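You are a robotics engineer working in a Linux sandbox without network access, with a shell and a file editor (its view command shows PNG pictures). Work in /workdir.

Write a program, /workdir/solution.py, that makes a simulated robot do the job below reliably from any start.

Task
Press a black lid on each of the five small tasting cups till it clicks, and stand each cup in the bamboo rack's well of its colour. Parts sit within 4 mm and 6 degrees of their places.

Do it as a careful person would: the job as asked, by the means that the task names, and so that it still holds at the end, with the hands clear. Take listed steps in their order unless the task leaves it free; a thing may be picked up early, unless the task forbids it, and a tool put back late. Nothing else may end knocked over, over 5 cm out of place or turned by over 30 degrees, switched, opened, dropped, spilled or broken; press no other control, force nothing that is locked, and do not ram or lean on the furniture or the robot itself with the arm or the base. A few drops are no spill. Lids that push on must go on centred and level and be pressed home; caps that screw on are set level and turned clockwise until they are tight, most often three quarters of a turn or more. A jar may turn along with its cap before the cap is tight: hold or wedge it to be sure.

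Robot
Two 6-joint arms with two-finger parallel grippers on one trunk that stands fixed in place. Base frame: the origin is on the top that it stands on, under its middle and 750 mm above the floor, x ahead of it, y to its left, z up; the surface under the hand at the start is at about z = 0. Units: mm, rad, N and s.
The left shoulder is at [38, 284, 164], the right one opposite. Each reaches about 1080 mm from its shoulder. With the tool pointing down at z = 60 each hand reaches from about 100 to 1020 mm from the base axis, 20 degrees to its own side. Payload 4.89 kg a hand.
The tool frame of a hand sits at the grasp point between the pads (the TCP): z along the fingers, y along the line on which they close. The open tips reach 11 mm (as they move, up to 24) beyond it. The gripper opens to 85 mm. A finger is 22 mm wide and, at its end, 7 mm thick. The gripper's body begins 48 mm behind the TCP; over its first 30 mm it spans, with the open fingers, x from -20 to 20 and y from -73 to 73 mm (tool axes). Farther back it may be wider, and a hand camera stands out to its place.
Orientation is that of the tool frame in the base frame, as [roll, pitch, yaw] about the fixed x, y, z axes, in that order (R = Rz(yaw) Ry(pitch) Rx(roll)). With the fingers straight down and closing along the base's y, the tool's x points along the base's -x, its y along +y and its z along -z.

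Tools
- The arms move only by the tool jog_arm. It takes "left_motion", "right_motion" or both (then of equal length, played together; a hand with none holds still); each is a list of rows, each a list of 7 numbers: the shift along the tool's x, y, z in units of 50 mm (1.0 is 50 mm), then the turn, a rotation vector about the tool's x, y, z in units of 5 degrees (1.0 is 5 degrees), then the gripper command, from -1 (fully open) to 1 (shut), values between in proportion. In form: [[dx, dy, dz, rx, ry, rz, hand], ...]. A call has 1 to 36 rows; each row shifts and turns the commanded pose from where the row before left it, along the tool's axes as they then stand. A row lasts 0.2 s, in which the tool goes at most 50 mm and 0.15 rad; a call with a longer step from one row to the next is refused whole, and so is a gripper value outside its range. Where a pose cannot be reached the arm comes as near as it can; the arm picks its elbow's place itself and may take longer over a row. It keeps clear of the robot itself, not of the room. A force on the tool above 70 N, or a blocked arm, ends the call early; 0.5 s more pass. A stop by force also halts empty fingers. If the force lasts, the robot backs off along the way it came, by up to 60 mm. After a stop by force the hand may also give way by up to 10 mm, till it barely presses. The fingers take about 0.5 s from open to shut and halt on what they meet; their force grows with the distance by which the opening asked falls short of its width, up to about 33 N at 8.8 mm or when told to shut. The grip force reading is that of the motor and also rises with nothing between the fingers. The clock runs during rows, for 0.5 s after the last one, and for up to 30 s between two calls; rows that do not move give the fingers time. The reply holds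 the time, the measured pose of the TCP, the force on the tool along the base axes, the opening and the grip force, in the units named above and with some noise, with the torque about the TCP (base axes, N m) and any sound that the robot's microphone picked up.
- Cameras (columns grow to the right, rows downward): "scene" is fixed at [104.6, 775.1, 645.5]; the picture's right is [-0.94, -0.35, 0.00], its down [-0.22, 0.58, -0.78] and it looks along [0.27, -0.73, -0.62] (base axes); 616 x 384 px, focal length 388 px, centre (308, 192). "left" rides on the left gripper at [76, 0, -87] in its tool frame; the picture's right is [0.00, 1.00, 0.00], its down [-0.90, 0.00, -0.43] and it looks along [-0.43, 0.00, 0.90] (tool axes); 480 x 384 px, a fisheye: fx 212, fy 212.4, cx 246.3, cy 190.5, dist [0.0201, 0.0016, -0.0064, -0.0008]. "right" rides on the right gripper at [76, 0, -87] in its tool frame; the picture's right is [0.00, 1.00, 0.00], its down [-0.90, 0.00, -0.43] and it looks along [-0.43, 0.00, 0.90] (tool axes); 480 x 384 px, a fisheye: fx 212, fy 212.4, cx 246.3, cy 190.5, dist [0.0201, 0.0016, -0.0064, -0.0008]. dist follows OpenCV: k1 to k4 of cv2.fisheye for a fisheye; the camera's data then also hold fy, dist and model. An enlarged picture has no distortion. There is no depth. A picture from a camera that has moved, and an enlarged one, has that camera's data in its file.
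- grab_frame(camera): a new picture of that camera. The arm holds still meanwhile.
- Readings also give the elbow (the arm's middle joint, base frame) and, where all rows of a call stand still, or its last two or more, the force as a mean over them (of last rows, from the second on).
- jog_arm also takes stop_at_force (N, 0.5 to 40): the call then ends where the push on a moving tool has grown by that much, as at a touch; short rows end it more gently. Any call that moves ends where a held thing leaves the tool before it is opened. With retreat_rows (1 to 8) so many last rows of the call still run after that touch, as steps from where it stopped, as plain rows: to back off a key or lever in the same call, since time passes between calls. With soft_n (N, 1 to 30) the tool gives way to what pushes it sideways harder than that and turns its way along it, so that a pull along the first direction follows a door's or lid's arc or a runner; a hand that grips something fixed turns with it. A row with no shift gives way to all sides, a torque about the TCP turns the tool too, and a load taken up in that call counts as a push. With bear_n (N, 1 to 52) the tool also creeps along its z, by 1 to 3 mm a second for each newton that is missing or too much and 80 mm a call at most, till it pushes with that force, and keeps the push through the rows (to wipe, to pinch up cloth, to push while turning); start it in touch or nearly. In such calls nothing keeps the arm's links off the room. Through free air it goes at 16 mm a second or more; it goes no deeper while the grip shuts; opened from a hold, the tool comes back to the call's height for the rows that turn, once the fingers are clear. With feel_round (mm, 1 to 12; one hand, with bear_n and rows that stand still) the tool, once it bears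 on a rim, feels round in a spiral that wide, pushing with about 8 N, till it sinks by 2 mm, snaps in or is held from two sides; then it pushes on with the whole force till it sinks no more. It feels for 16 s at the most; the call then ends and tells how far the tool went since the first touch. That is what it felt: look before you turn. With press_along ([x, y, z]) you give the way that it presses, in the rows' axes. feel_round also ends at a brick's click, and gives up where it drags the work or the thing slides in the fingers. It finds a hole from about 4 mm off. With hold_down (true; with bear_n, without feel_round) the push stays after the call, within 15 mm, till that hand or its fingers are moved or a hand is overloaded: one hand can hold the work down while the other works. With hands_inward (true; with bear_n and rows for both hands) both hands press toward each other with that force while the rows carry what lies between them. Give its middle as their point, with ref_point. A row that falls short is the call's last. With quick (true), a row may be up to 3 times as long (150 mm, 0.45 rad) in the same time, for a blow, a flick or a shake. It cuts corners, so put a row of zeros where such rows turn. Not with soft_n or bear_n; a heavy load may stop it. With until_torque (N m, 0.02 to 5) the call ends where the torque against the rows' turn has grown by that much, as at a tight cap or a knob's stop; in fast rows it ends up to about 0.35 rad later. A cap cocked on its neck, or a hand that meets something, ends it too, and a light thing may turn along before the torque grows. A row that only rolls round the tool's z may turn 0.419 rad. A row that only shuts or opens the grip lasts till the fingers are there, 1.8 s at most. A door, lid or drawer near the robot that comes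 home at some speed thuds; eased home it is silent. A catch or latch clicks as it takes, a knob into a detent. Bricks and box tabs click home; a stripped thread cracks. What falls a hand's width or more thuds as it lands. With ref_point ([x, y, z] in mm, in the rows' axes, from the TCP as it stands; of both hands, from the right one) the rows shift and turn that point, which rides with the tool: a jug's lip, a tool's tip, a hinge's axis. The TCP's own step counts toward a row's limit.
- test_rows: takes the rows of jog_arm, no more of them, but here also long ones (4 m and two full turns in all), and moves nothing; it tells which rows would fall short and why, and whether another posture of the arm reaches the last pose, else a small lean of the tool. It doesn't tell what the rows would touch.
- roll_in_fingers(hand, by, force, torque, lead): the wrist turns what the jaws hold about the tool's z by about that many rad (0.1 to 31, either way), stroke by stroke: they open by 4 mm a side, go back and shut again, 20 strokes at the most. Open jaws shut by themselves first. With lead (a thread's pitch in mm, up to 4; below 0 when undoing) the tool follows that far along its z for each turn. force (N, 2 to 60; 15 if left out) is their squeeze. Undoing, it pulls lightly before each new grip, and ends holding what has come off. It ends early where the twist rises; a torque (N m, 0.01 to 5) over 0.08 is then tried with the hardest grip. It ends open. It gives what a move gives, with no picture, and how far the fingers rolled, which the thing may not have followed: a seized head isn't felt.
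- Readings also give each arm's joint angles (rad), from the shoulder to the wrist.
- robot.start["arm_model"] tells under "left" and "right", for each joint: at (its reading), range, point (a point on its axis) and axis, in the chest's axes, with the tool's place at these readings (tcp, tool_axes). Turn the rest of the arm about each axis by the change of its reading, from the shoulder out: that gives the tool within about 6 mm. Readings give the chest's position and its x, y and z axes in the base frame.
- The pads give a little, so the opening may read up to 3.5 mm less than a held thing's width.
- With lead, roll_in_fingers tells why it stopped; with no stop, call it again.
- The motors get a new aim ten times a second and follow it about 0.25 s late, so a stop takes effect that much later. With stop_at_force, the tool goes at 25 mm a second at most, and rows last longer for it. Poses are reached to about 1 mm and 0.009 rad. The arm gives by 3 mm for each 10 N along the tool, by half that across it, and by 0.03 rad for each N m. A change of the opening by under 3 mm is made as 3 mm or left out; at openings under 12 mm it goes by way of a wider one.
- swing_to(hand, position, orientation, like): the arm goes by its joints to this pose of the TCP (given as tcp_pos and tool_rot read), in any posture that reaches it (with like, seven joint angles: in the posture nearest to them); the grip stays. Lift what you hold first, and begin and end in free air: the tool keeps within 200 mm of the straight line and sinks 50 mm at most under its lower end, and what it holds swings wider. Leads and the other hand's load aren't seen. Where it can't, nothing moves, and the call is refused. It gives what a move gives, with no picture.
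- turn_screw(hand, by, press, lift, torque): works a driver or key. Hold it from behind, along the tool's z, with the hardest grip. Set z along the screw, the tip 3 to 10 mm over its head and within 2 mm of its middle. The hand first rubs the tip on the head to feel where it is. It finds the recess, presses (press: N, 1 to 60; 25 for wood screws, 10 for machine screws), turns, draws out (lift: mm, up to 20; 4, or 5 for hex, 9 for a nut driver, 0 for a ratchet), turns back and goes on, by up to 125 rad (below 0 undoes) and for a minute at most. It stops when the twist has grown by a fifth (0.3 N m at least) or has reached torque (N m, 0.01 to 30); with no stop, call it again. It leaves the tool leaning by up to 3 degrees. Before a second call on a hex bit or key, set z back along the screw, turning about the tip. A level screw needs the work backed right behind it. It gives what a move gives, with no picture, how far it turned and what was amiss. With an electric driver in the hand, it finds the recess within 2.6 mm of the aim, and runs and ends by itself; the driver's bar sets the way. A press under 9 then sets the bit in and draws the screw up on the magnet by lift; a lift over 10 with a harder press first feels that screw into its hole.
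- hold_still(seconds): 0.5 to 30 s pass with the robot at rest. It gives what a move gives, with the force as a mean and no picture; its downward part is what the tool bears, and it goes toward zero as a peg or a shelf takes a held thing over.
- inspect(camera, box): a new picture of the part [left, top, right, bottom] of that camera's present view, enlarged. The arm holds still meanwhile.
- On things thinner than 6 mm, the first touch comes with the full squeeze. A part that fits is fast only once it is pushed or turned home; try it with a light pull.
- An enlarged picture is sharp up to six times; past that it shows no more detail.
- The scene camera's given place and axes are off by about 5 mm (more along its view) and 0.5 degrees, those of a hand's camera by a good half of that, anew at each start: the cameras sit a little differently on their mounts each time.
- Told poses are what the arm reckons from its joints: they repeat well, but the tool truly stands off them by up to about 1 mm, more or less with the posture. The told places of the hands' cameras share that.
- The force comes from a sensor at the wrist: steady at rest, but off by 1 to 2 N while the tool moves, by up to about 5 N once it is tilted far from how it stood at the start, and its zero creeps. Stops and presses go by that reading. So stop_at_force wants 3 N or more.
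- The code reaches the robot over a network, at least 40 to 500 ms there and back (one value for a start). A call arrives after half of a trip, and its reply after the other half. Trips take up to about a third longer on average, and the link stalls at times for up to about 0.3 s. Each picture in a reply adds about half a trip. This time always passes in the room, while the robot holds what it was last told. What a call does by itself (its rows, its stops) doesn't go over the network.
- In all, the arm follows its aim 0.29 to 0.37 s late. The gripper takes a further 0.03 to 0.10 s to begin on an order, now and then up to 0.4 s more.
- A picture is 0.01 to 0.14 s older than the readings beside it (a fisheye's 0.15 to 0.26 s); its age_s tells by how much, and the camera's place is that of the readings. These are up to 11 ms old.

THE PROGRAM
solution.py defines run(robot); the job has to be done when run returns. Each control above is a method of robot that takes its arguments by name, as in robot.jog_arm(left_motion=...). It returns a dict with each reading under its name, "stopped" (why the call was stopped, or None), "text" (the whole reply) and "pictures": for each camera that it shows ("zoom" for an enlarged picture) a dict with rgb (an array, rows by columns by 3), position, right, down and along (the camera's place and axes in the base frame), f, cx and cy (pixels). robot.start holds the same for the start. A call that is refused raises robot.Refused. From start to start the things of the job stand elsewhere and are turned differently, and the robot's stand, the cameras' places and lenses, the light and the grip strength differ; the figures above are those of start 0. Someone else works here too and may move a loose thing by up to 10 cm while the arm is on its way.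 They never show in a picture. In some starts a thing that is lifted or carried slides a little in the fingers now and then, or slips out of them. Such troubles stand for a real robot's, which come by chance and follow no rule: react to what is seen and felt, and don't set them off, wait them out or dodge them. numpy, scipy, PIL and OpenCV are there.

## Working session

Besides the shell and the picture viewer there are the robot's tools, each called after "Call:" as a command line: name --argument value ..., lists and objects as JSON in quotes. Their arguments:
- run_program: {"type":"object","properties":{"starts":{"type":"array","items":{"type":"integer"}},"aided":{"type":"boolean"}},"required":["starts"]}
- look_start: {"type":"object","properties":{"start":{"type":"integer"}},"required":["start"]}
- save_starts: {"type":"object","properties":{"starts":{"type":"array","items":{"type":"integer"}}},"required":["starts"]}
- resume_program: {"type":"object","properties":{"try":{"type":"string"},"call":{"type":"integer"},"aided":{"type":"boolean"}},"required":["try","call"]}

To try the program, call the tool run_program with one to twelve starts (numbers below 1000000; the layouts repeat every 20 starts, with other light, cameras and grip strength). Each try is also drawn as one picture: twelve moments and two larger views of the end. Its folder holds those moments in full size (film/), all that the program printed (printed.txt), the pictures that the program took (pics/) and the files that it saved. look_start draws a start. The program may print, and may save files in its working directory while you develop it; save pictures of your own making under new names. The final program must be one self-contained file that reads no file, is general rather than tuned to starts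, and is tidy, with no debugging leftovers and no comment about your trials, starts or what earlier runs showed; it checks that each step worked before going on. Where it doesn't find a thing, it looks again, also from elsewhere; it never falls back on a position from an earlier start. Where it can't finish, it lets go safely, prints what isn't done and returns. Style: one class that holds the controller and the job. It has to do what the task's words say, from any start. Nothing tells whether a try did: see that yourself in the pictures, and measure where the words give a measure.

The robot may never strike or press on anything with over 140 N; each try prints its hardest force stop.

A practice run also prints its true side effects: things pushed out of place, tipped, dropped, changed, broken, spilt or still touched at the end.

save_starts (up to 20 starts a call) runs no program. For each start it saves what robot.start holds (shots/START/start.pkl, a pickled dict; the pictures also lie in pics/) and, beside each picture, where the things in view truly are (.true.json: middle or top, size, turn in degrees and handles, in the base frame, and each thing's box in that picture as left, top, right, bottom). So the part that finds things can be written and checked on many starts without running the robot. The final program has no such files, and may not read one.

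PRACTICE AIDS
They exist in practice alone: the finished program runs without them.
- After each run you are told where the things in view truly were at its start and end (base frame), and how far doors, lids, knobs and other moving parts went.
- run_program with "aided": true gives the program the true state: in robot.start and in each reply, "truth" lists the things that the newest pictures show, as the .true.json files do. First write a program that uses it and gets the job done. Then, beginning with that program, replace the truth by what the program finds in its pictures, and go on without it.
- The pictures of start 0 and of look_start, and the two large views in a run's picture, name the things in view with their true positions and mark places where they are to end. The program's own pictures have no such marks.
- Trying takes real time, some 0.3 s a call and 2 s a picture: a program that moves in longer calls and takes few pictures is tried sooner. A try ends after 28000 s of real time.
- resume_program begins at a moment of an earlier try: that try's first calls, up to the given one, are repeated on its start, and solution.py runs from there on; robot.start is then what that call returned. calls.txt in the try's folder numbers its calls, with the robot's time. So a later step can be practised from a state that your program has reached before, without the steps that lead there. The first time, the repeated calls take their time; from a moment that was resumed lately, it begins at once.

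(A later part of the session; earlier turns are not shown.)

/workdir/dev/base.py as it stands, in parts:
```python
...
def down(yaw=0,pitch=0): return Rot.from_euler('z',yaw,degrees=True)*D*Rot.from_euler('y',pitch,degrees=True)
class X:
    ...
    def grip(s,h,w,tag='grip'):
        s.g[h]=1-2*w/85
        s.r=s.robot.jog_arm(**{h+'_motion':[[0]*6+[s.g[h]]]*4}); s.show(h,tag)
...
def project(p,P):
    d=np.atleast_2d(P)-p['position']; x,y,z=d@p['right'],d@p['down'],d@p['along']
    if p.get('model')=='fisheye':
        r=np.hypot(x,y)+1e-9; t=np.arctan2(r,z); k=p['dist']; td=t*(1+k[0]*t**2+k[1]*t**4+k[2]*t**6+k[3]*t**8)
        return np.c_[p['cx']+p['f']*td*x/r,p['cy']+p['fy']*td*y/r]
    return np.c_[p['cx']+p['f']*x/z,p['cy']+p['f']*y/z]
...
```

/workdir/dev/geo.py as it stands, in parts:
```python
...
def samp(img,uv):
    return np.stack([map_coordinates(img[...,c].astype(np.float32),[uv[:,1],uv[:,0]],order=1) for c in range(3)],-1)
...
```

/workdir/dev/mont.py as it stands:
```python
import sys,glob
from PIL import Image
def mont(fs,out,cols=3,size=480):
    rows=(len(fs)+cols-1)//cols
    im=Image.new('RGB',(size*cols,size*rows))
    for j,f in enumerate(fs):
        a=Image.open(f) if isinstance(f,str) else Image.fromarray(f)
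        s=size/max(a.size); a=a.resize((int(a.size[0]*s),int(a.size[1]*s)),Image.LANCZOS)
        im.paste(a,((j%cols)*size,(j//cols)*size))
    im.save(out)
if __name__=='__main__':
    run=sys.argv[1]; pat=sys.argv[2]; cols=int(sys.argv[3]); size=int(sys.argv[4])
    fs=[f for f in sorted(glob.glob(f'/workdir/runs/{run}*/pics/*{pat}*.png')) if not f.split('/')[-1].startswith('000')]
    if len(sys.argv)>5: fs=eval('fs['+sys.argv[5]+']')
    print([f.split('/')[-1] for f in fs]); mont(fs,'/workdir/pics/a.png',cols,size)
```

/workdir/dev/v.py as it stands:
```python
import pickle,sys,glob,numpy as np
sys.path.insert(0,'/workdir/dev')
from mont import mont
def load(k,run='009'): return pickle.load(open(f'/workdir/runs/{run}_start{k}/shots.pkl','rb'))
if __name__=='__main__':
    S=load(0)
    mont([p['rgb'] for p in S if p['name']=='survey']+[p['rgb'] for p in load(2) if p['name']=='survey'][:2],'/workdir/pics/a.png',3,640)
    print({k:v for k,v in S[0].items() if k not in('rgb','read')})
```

View /workdir/pics/a.png

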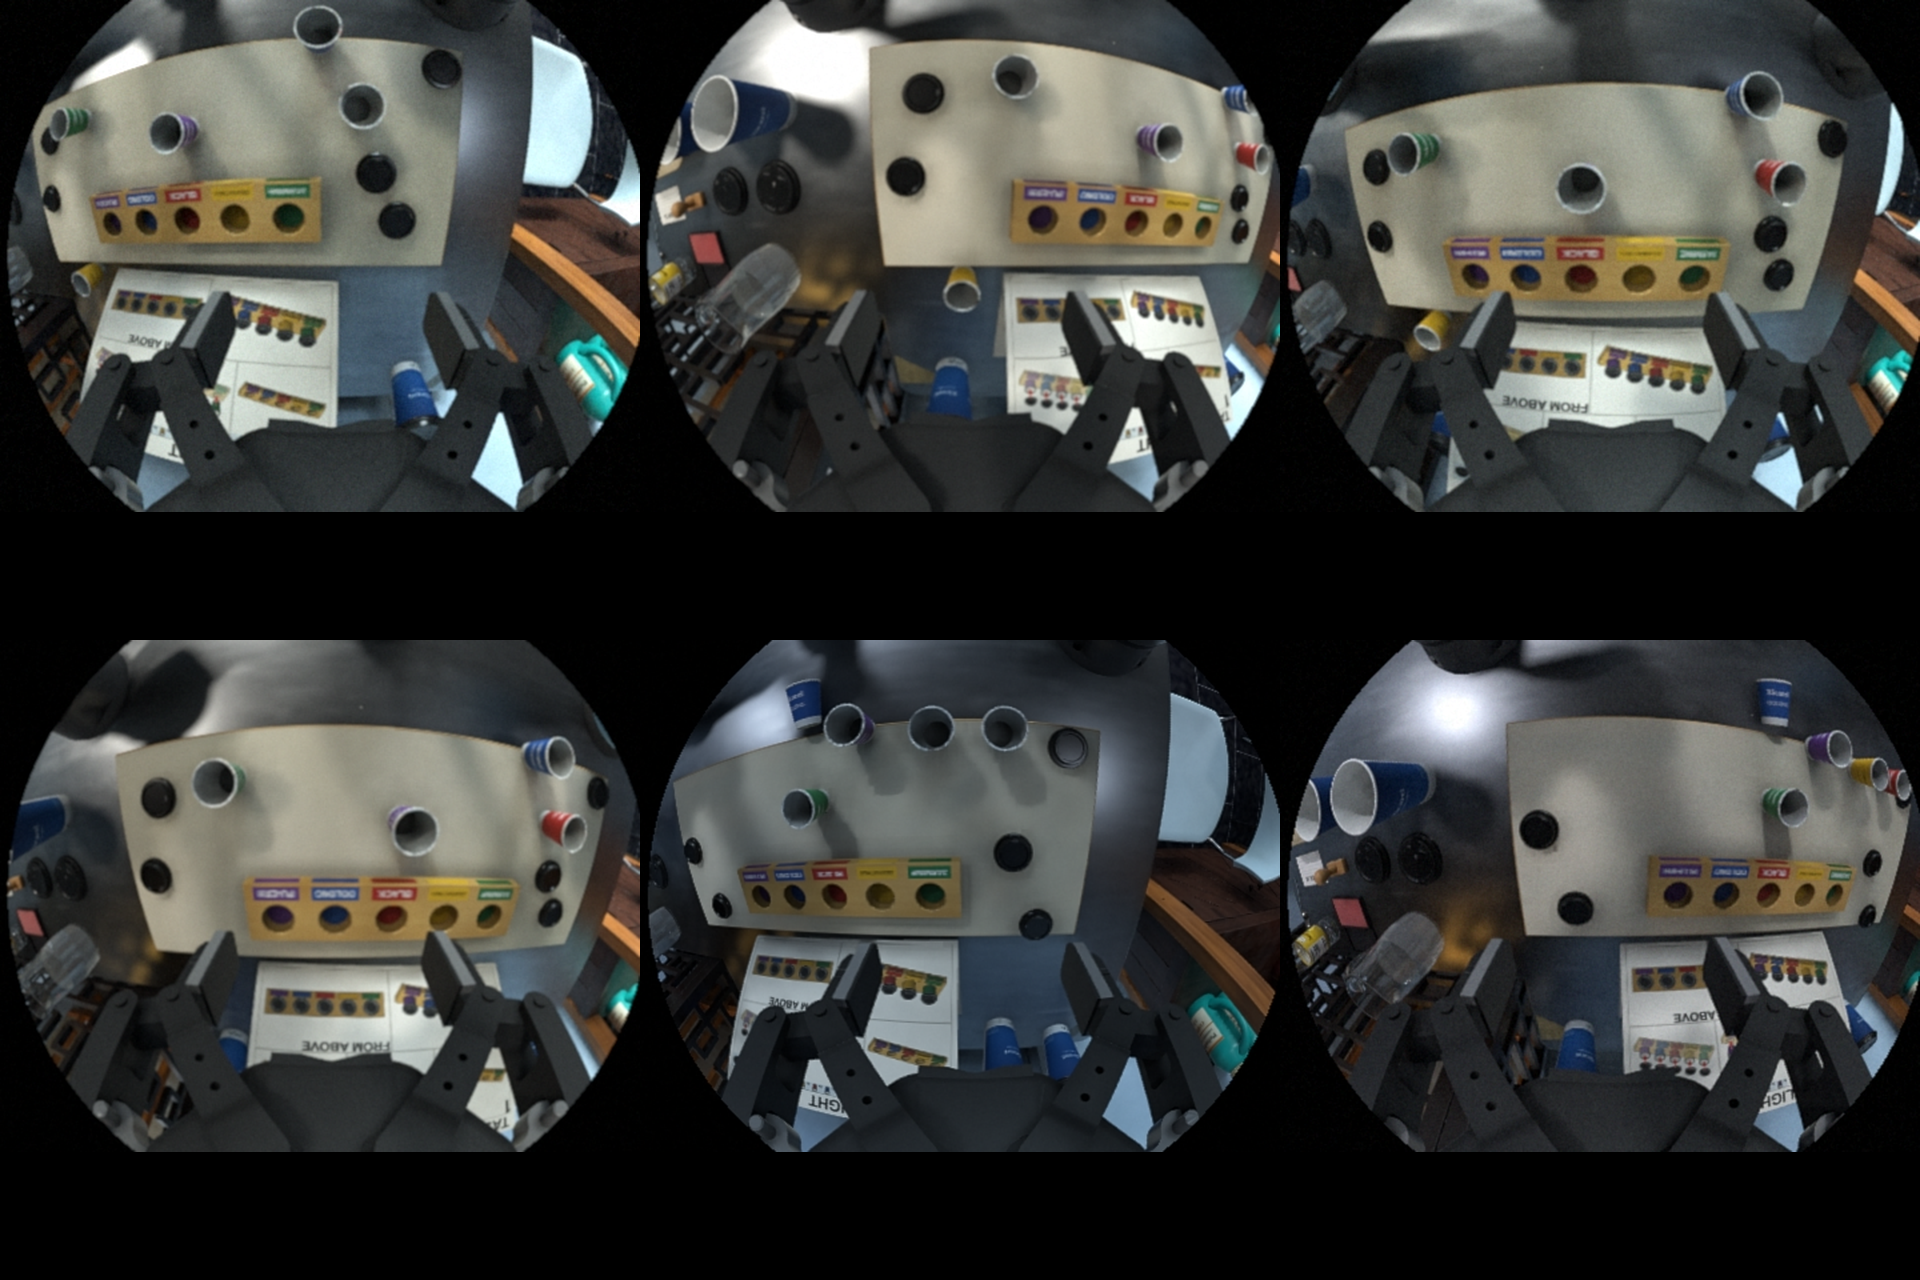

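```bash
cd /workdir && python3 - <<'E'
import sys; sys.path.insert(0,'dev')
from v import *
L=[]
for k in (0,2,19): L+=[p['rgb'] for p in load(k) if p['name']=='close']
print(len(L))
mont(L[:28],'pics/a.png',7,270)
L=[p['rgb'] for p in load(9) if p['name']=='calibzoom']
mont(L,'pics/b.png',4,480)
E
```

```text
28
```

View /workdir/pics/a.png

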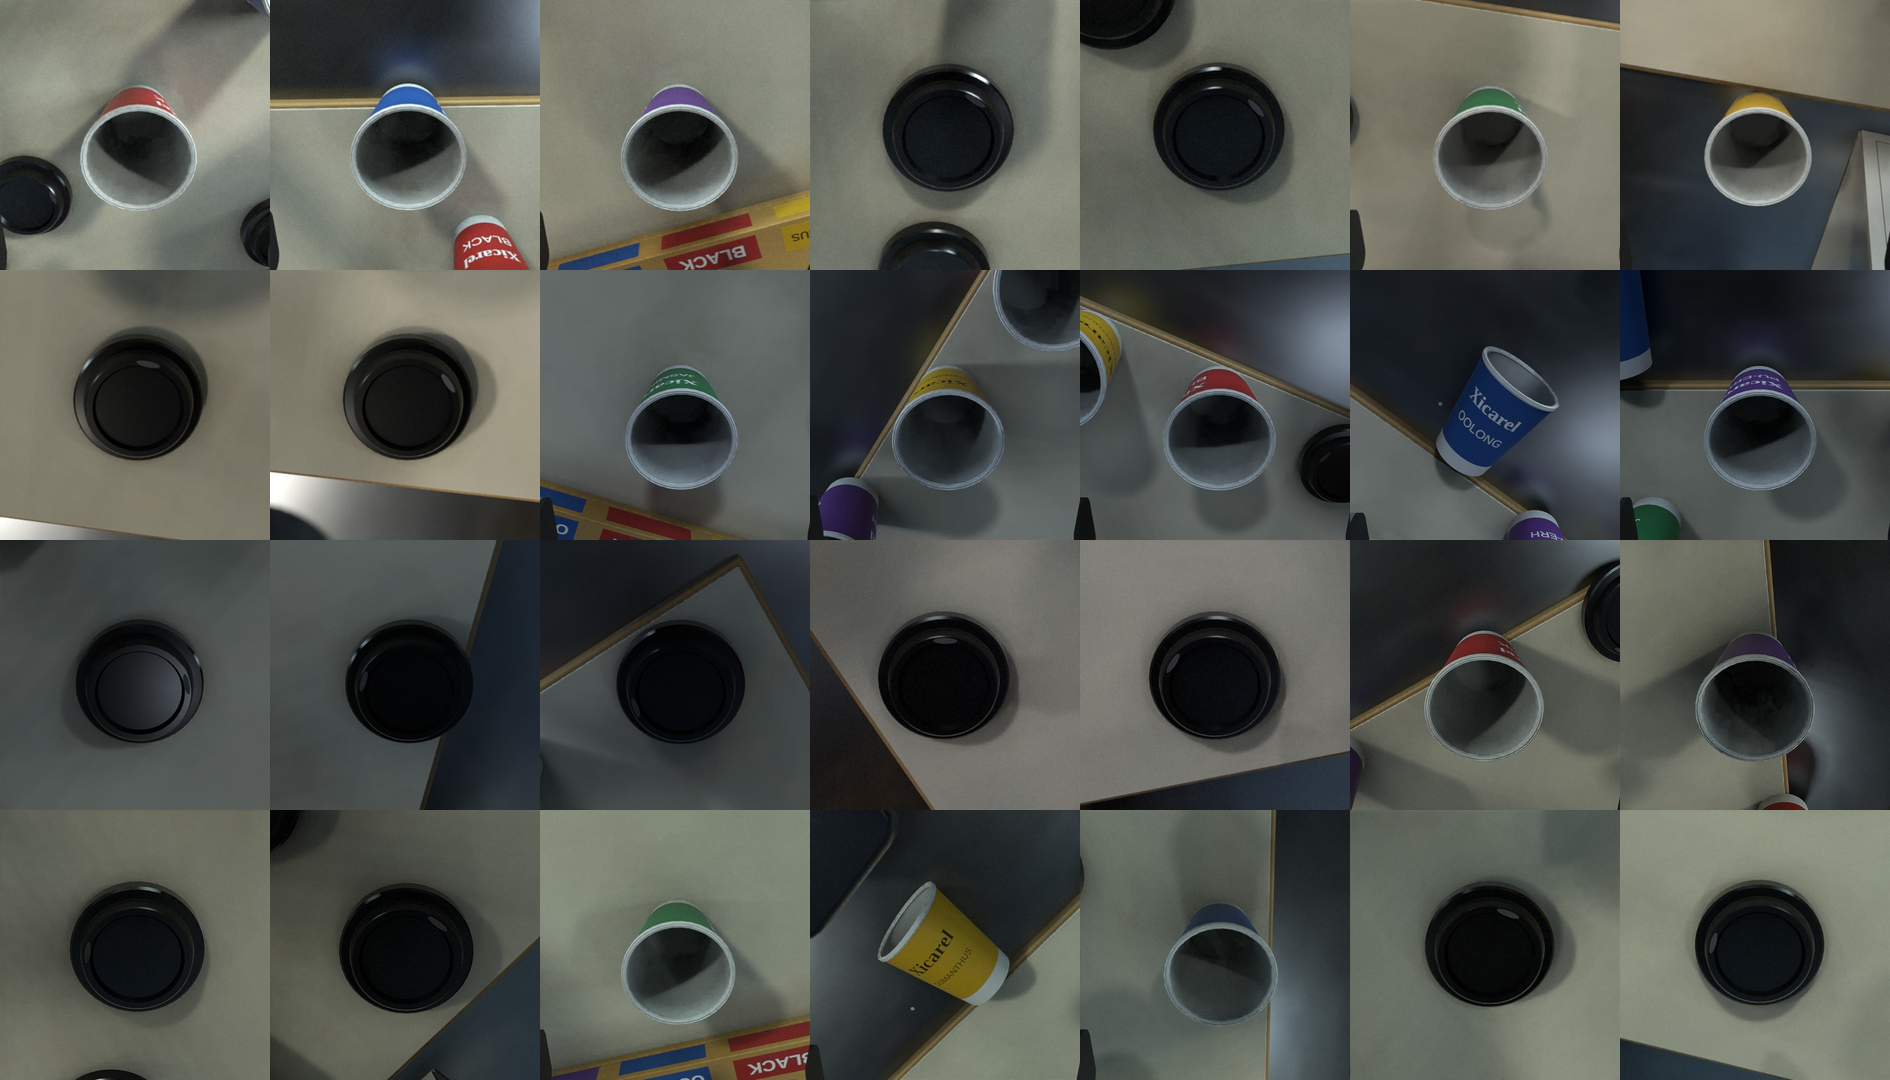

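View /workdir/pics/b.png

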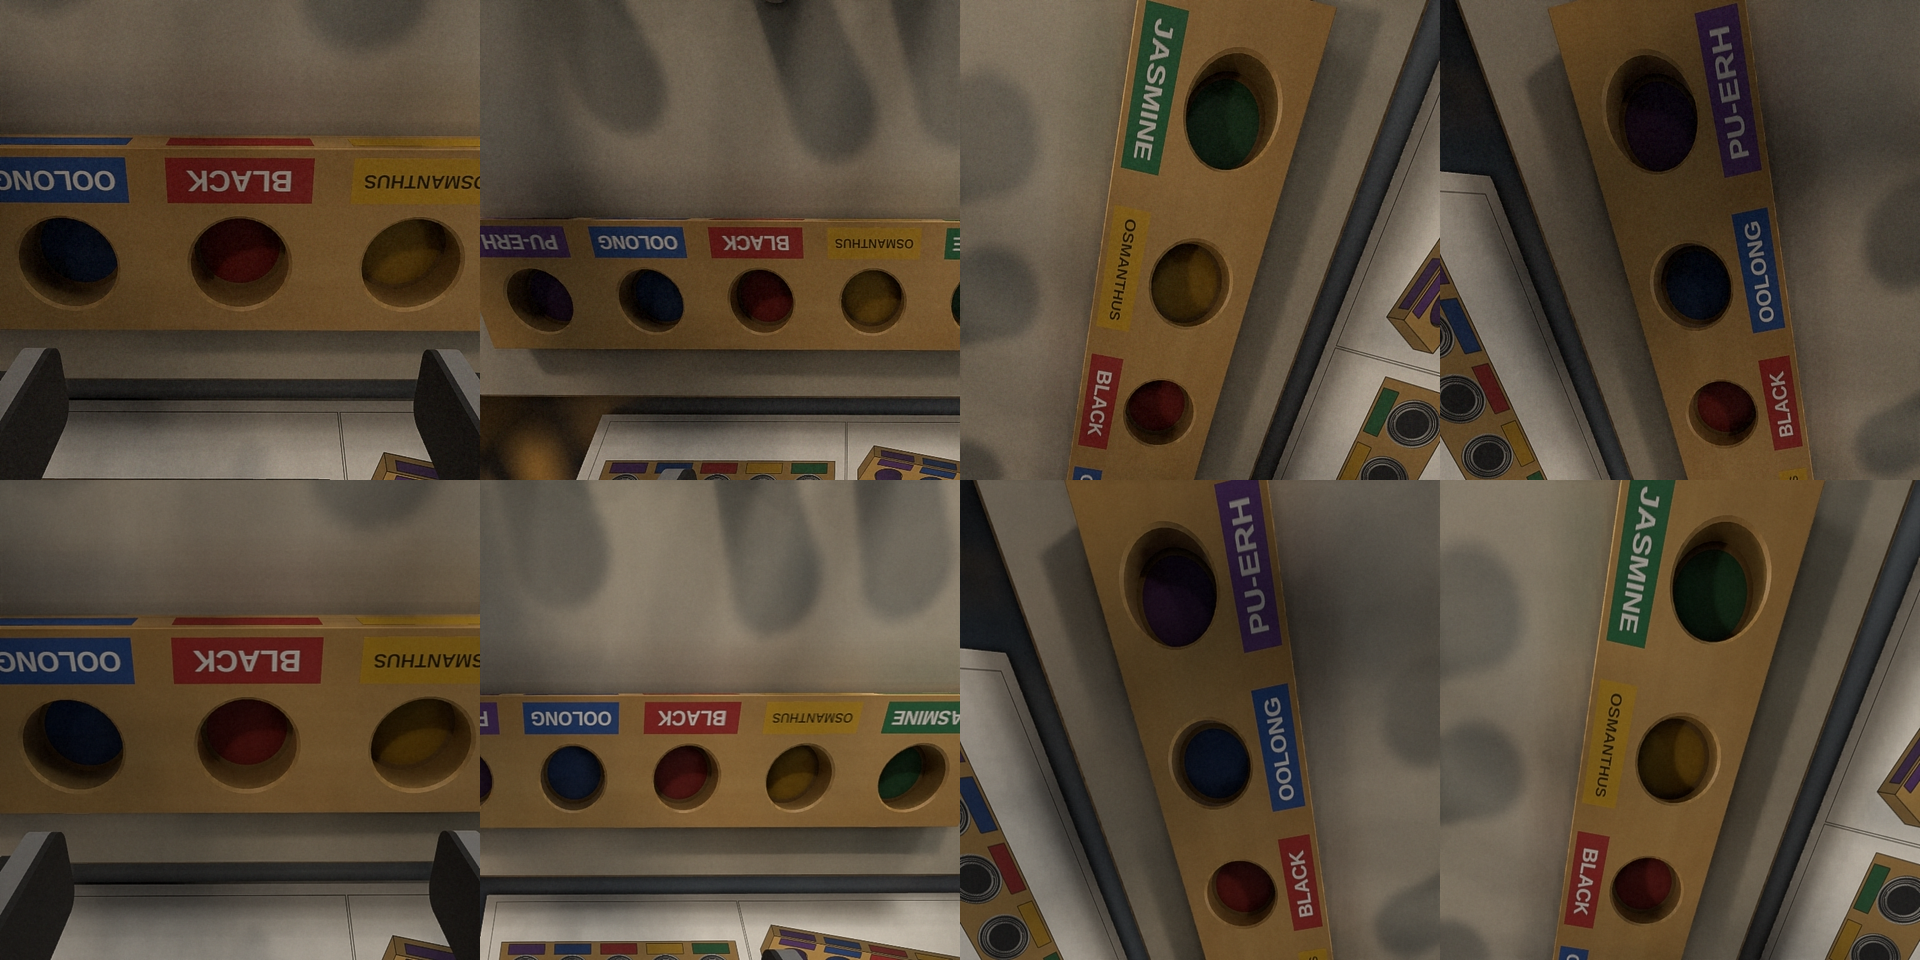

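```bash
cd /workdir && python3 -c "import matplotlib; print(matplotlib.__version__)"; cat > dev/col.py <<'E'
import sys; sys.path.insert(0,'/workdir/dev')
from v import *; from geo import *
cols=['green','yellow','red','blue','purple']
def chroma(rgb):
    l=np.log(rgb+6); return np.stack([(l[...,0]-l[...,1])/np.sqrt(2),(l[...,0]+l[...,1]-2*l[...,2])/np.sqrt(6)],-1), l.mean(-1)
for k in (0,2,9,10,19,34):
    S=[p for p in load(k) if p['name']=='survey']
    T={}
    for p in S:
        for t in p['read']['truth']: T[(t['name'],tuple(t['centre']))]=t
    T=list(T.values())
    rack=[t for t in T if 'rack' in t['name']][0]['centre']
    for p in S[:2]:
        b=np.array([[rack[0]-120+dx,rack[1]+dy,12] for dx in range(-80,60,10) for dy in range(-300,300,20)])
        ref=np.median(samp(p['rgb'],project(p,b)),0)
        c0,l0=chroma(ref)
        def d(P):
            c,l=chroma(np.median(samp(p['rgb'],project(p,P)),0)); c=c-c0
            return '%4d/%.2f/%5.2f'%(np.degrees(np.arctan2(c[1],c[0])),np.hypot(*c),l-l0)
        print(k,p['hand'],ref.round())
        print('  lab',[d([[rack[0]-29+dx,rack[1]+(2-i)*78+dy,38] for dx in (-7,7) for dy in range(-28,29,4)]) for i in range(5)],'bamboo',d([[rack[0]+38,rack[1]+dy,38] for dy in range(-150,150,10)]),'table',d([[120,dy,0] for dy in range(-200,200,10)]),d([[rack[0]+150,rack[1]+np.sign(p['position'][1])*dy,0] for dy in range(300,380,10)]))
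        out=[]
        for c in cols:
            t=[t for t in T if t['name'].startswith(c+' tast')][0]; C=np.array(t['centre'])
            v=p['position']-C; a=np.arctan2(v[1],v[0])
            out.append(d([[C[0]+22*np.cos(a+e),C[1]+22*np.sin(a+e),C[2]+z] for e in np.linspace(-1,1,7) for z in (-15,-5,5,15,22)]) if np.hypot(*v[:2])>150 and not t['tilt'] else '   -   ')
        print('  cup',out,'lids',[d([np.array(t['centre'])+[dx,dy,5] for dx in (-10,0,10) for dy in (-10,0,10)])[-5:] for t in T if 'sip lid' in t['name']])
E
python3 dev/col.py
```

```text
0 left [143. 145. 131.]
  lab ['  83/0.28/-0.23', '  76/0.58/-0.27', '  61/0.40/-0.35', '  61/0.23/-0.26', '  63/0.26/-0.37'] bamboo   68/0.23/-0.42 table -108/0.09/-0.39 -117/0.33/-0.38
  cup ['-168/0.24/-0.74', '  76/0.61/-0.82', '   -   ', '   -   ', ' -66/0.14/-0.47'] lids ['-1.73', '-1.62', '-1.51', '-1.56', '-1.56']
0 right [159. 156. 141.]
  lab ['  97/0.23/-0.28', '  78/0.63/-0.26', '  57/0.44/-0.38', '  51/0.11/-0.31', '  54/0.19/-0.41'] bamboo   70/0.30/-0.38 table -112/0.16/-0.80 -112/0.22/-1.24
  cup ['   -   ', '  78/0.49/-0.55', '  29/0.51/-0.69', '-114/0.37/-0.64', ' -58/0.11/-0.58'] lids ['-1.95', '-1.72', '-1.62', '-1.89', '-3.25']
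2 left [ 97. 103. 101.]
  lab [' 151/0.26/-0.51', '  78/0.77/-0.22', '  40/0.62/-0.66', ' -99/0.36/-0.66', ' -48/0.25/-0.76'] bamboo   70/0.41/-0.24 table -107/0.14/-0.31 -117/0.30/-0.37
  cup ['-166/0.22/-0.53', '   -   ', '   -   ', '   -   ', ' -72/0.20/-0.60'] lids ['-1.66', '-1.29', '-1.68', '-2.33', '-0.60']
2 right [117. 118. 112.]
  lab [' 129/0.19/-0.48', '  79/0.74/-0.21', '  41/0.60/-0.64', '-107/0.42/-0.75', ' -54/0.32/-0.79'] bamboo   70/0.37/-0.27 table -113/0.15/-0.78 -111/0.27/-1.02
  cup [' 169/0.24/-0.55', '  79/0.67/-0.65', '   9/0.19/-0.42', '   -   ', ' -63/0.35/-0.66'] lids ['-2.06', '-2.00', '-2.02', '-2.05', '-0.30']
9 left [97. 86. 73.]
  lab [' 145/0.29/-0.49', '  80/0.81/-0.24', '  44/0.73/-0.78', ' -99/0.24/-0.65', ' -32/0.20/-0.62'] bamboo   70/0.33/-0.29 table -107/0.11/-0.24 -117/0.32/-0.17
  cup ['-174/0.17/-0.57', '  81/0.76/-0.53', '   -   ', '-120/0.68/-0.79', ' -72/0.25/-0.36'] lids ['-1.58', '-1.27', '-1.76', '-1.68', ' 0.18']
9 right [115. 106.  92.]
  lab [' 116/0.21/-0.25', '  79/0.77/-0.23', '  41/0.53/-0.61', '-105/0.27/-0.65', ' -52/0.29/-0.66'] bamboo   69/0.32/-0.31 table -110/0.16/-0.68 -104/0.23/-1.04
  cup ['-169/0.10/-0.51', '   -   ', '  29/0.63/-0.64', '   -   ', ' -57/0.16/-0.49'] lids ['-1.81', '-1.69', '-1.89', '-2.12', '-1.69']
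10 left [131. 122. 105.]
  lab [' 132/0.26/-0.56', '  79/0.78/-0.30', '  47/0.60/-0.70', '-105/0.24/-0.76', ' -34/0.15/-0.52'] bamboo   72/0.30/-0.37 table -110/0.11/-0.24 -118/0.32/-0.39
  cup [' 178/0.33/-0.59', '  74/0.34/-0.35', '   -   ', '-119/0.61/-0.58', '   -   '] lids ['-1.82', '-1.37', '-1.31', '-2.28', '-1.58']
10 right [119. 108.  92.]
  lab ['  90/0.25/-0.14', '  78/0.74/-0.29', '  51/0.41/-0.38', '-102/0.15/-0.50', '   1/0.13/-0.35'] bamboo   72/0.37/-0.32 table -109/0.18/-0.75 -107/0.24/-0.98
  cup [' 161/0.09/-0.25', '  74/0.55/-0.48', '  32/0.51/-0.61', '   -   ', ' -62/0.24/-0.70'] lids ['-2.01', '-1.86', '-1.98', '-1.78', '-1.80']
19 left [119. 121. 107.]
  lab [' 160/0.28/-0.61', '  78/0.75/-0.31', '  46/0.53/-0.49', '-108/0.18/-0.60', '  -1/0.10/-0.41'] bamboo   70/0.38/-0.31 table   92/0.11/-0.64 -115/0.30/-0.51
  cup ['-178/0.16/-0.67', '   -   ', '   -   ', '-120/0.81/-0.89', ' -74/0.14/-0.74'] lids ['-1.61', '-1.49', '-1.60', '-2.11', '-1.42']
19 right [118. 126. 113.]
  lab [' 102/0.18/-0.30', '  76/0.64/-0.32', '  52/0.48/-0.38', ' -81/0.10/-0.55', ' -40/0.11/-0.46'] bamboo   66/0.28/-0.40 table -137/0.11/-0.75 -114/0.24/-1.14
  cup [' 174/0.14/-0.48', '   -   ', '  26/0.41/-0.68', '   -   ', ' -64/0.37/-0.79'] lids ['-1.94', '-2.15', '-1.90', '-2.09', '-1.94']
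34 left [110. 110.  97.]
  lab [' 120/0.23/-0.46', '  77/0.69/-0.28', '  48/0.50/-0.47', ' -89/0.06/-0.55', '   1/0.15/-0.40'] bamboo   70/0.42/-0.28 table -106/0.13/-0.21 -115/0.31/-0.33
  cup [' 172/0.14/-0.53', '  84/0.57/-0.52', '   -   ', '   -   ', '   -   '] lids ['-1.73', '-1.21', '-0.35', '-1.66', '-1.57']
34 right [118. 122. 113.]
  lab [' 137/0.15/-0.43', '  78/0.73/-0.31', '  39/0.57/-0.62', '-107/0.36/-0.78', ' -53/0.33/-0.63'] bamboo   71/0.36/-0.29 table -113/0.18/-0.72 -113/0.25/-0.83
  cup ['-169/0.12/-0.32', '   -   ', '  13/0.22/-0.35', '-120/0.27/-0.26', '   -   '] lids ['-2.11', '-1.92', '-1.77', '-1.97', '-1.41']Traceback (most recent call last):
  File "<string>", line 1, in <module>
    import matplotlib; print(matplotlib.__version__)
    ^^^^^^^^^^^^^^^^^
ModuleNotFoundError: No module named 'matplotlib'
```

```bash
cd /workdir && python3 - <<'E'
import json,glob,collections
z=collections.Counter()
for k in range(20):
    T={}
    for f in glob.glob(f'shots/{k}/pics/*.true.json'):
        for t in json.load(open(f))['things']: T[(t['name'],tuple(t.get('centre',())))]=t
    T=list(T.values())
    b=[t for t in T if 'board' in t['name'] or 'rack' in t['name'] or 'leaflet' in t['name']]
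    print(k,[(t['name'][-7:],[int(v) for v in t['centre']],int(t['yaw'])) for t in b], 'cups',[tuple(int(v) for v in t['centre'][:2]) for t in T if 'tasting cup' in t['name']],'lids',[tuple(int(v) for v in t['centre'][:2]) for t in T if 'sip lid' in t['name']])
    for t in T:
        if 'tasting cup' in t['name'] or 'sip lid' in t['name']: z[(t['name'][-3:],tuple(t['foot_top_z']))]+=1
print(z)
E
```

```text
0 [('leaflet', [622, 32, 133], -92)] cups [(235, -179), (523, -240), (272, 266), (180, 217), (289, 31)] lids [(358, 294), (426, 329), (248, -290), (361, -318), (206, 379)]
1 [('leaflet', [671, -85, 133], -87), ('ng rack', [458, -26, 25], -90)] cups [(337, -60), (272, -148), (231, 103), (226, -65), (298, 144)] lids [(408, 244), (508, 314), (321, -323), (439, -287), (309, 300)]
2 [('leaflet', [664, 4, 133], -89)] cups [(324, 12), (244, 189), (244, 270), (178, 3), (229, 87)] lids [(408, 294), (529, 340), (376, -324), (499, -278), (256, 364)]
3 [('leaflet', [670, -14, 133], -92), ('ng rack', [458, 24, 25], -90)] cups [(346, 44), (246, 121), (333, 204), (353, -98), (242, 221)] lids [(408, 294), (525, 299), (234, -75), (531, -298), (268, 317)]
4 [] cups [(239, -156), (284, -316), (243, 255), (302, -59), (199, 156)] lids [(358, 294), (482, 310), (199, -59), (417, -319)]
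5 [] cups [(252, -105), (342, -147), (233, 142), (228, 3), (236, 230)] lids [(408, 244), (514, 267), (231, -223), (504, -336), (324, 98)]
6 [] cups [(227, -179), (233, 40), (280, 236), (329, -140), (230, -43)] lids [(408, 244), (492, 250), (349, -273), (502, -317), (249, 121)]
7 [('leaflet', [670, -61, 133], -91), ('ng rack', [458, -26, 25], -90)] cups [(354, -20), (326, -121), (309, 98), (227, -183), (234, -12)] lids [(408, 244), (506, 321), (363, -358), (479, -306), (229, 212)]
8 [('leaflet', [670, -5, 133], -91)] cups [(227, -63), (365, -259), (228, 63), (304, 171), (340, 26)] lids [(399, 268), (533, 314), (299, -72), (514, -362), (284, 321)]
9 [] cups [(283, -8), (268, -132), (226, 283), (265, -287), (275, 67)] lids [(408, 244), (478, 302), (345, -278), (413, -362), (310, 351)]
10 [('leaflet', [660, -40, 133], -90)] cups [(310, -80), (229, 41), (316, 86), (277, -265), (232, 135)] lids [(408, 244), (508, 318), (260, -175), (512, -302), (226, 278)]
11 [] cups [(319, 54), (273, -202), (259, -94), (180, 26), (244, 140)] lids [(408, 244), (529, 267), (356, -299), (488, -296), (246, 221)]
12 [('leaflet', [674, -58, 133], -92), ('ng rack', [458, -26, 25], -90)] cups [(235, -104), (287, -191), (279, 350), (228, 33), (279, 161)] lids [(407, 285), (508, 238), (333, -338), (501, -310), (314, 81)]
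13 [('leaflet', [668, 19, 133], -89), ('ng rack', [458, -26, 25], -90)] cups [(294, 136), (233, -212), (289, 229), (344, -95), (235, -46)] lids [(381, 301), (504, 247), (309, -339), (441, -286), (274, 337)]
14 [('leaflet', [670, -15, 133], -89)] cups [(325, -51), (256, -203), (285, 164), (299, 97), (182, 54)] lids [(408, 244), (527, 316), (225, -45), (515, -322), (274, 261)]
15 [('leaflet', [663, -26, 133], -89)] cups [(256, -238), (231, 7), (312, 344), (311, 160), (264, -146)] lids [(422, 289), (516, 304), (328, -331), (491, -296), (302, 238)]
16 [('leaflet', [667, -61, 133], -91), ('ng rack', [458, -26, 25], -90), ('k board', [388, -26, 6], -90)] cups [(332, -5), (264, -238), (302, 107), (349, -154), (231, 143)] lids [(391, 324), (522, 248), (342, -362), (455, -294), (263, 269)]
17 [('leaflet', [671, -14, 133], -89)] cups [(229, -25), (286, -132), (234, 277), (230, 154), (323, 114)] lids [(408, 294), (525, 370), (374, -298), (487, -325), (247, 371)]
18 [('leaflet', [673, -44, 133], -89), ('ng rack', [458, -26, 25], -90)] cups [(312, 33), (250, -208), (225, 75), (232, -86), (315, 151)] lids [(408, 244), (515, 294), (355, -313), (470, -353), (313, 350)]
19 [('leaflet', [612, 6, 133], -90)] cups [(283, -70), (133, -18), (179, 237), (206, -227), (187, 119)] lids [(368, 263), (461, 258), (310, -268), (433, -337), (195, 323)]
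Counter({('lid', (12.0, 27.0)): 99, ('cup', (12.0, 76.0)): 95, ('cup', (0.0, 64.0)): 1, ('cup', (-13.0, 58.0)): 1, ('cup', (-18.0, 62.0)): 1, ('cup', (-15.0, 60.0)): 1, ('cup', (-9.0, 54.0)): 1})
```

View /workdir/shots/2/pics/000_scene.png

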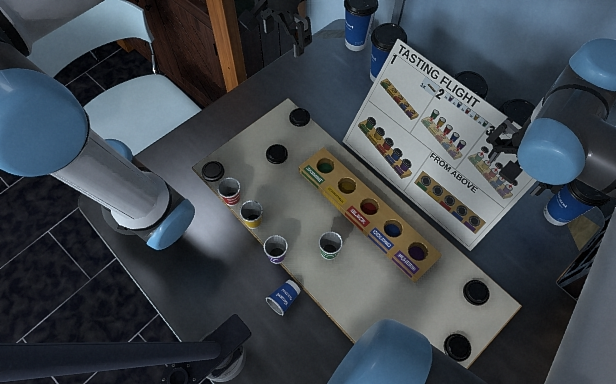

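```bash
cd /workdir && mkdir -p src && cat > dev/collect.py <<'E'
import numpy as np, pickle, cv2
from types import SimpleNamespace as Record
from scipy.spatial.transform import Rotation
SIDE={'left':1,'right':-1}
def facing(yaw=0.0, tilt=0.0):
    return Rotation.from_euler("ZY", [yaw, 180.0 - tilt], degrees=True)
class C:
    def __init__(s,robot):
        s.robot=robot; s.reading=robot.start; s.grip={h:-1 for h in SIDE}; s.views=[]
    def pose(s,h): return np.array(s.reading[h+'_tcp_pos'],float), Rotation.from_euler('xyz', s.reading[h+'_tool_rot'])
    def move(s,h,p,R):
        p0,R0=s.pose(h); p=np.array(p,float); rv=(R0.inv()*R).as_rotvec()
        n=int(max(1,np.ceil(np.linalg.norm(p-p0)/40),np.ceil(np.linalg.norm(rv)/0.13)))
        rows=[list((R0*Rotation.from_rotvec(rv*i/n)).inv().apply((p-p0)/n)/50)+list(np.degrees(rv/n)/5)+[s.grip[h]] for i in range(n)]+[[0]*6+[s.grip[h]]]*2
        s.reading=s.robot.jog_arm(**{h+'_motion':[[float(v) for v in r] for r in rows]})
        e=s.pose(h)[0]-p
        if np.linalg.norm(e)>2 or s.reading['stopped']: print('err',h,p,e.round(1),s.reading['stopped'])
    def shot(s,h,box,name):
        q=s.robot.inspect(camera=h,box=[int(b) for b in box]) if box is not None else s.robot.grab_frame(camera=h)
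        p=list(q['pictures'].values())[0]; p.update(name=name,hand=h,tool={k:v for k,v in s.reading.items() if k.startswith(h)},truth=q.get('truth')); s.views.append(p)
def run(robot):
    c=C(robot)
    for h,s in SIDE.items():
        p=c.pose(h)[0]; c.move(h,[p[0],p[1],380],facing()); c.move(h,[520,s*400,380],facing())
    for h,s in SIDE.items():
        for x,y in ((420,340),(300,190),(420,50)):
            c.move(h,[x,s*y,320],facing())
            for box in ([31,0,246,215],[246,0,461,215]): c.shot(h,box,'survey')
        T={}
        for p in c.views:
            for t in p['truth']: T[t['name']]=t
        rack=np.array([t for t in T.values() if 'rack' in t['name']][0]['centre'])
        for dx,dy,z,yaw in ((30,s*50,260,0),(30,-s*40,150,0),(-20,-s*0,170,90),(-20,0,170,-90)):
            c.move(h,[rack[0]+dx,rack[1]+dy,z],facing(yaw)); c.shot(h,[141,0,351,210],'calib')
        c.move(h,[400,s*100,260],facing())
        c.move(h,[300,s*100,200],facing(0,40)); c.shot(h,None,'post'); 
        c.move(h,[400,s*100,260],facing())
        c.move(h,[520,s*400,380],facing())
    pickle.dump(c.views,open('shots.pkl','wb'))
E
python3 -c "
import sys; sys.path.insert(0,'dev')
from collect import facing; from base import down
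print(facing(30,20).as_matrix().round(3)); print(down(30,20).as_matrix().round(3)); print(down(30,-20).as_matrix().round(3))"
```

```text
[[-0.814 -0.5    0.296]
 [-0.47   0.866  0.171]
 [-0.342  0.    -0.94 ]]
[[-0.814 -0.5   -0.296]
 [-0.47   0.866 -0.171]
 [ 0.342  0.    -0.94 ]]
[[-0.814 -0.5    0.296]
 [-0.47   0.866  0.171]
 [-0.342  0.    -0.94 ]]
```

```bash
cd /workdir && sed -i 's/180.0 - tilt/180.0 + tilt/' dev/collect.py && cp dev/collect.py solution.py
```

```text
(no output)
```

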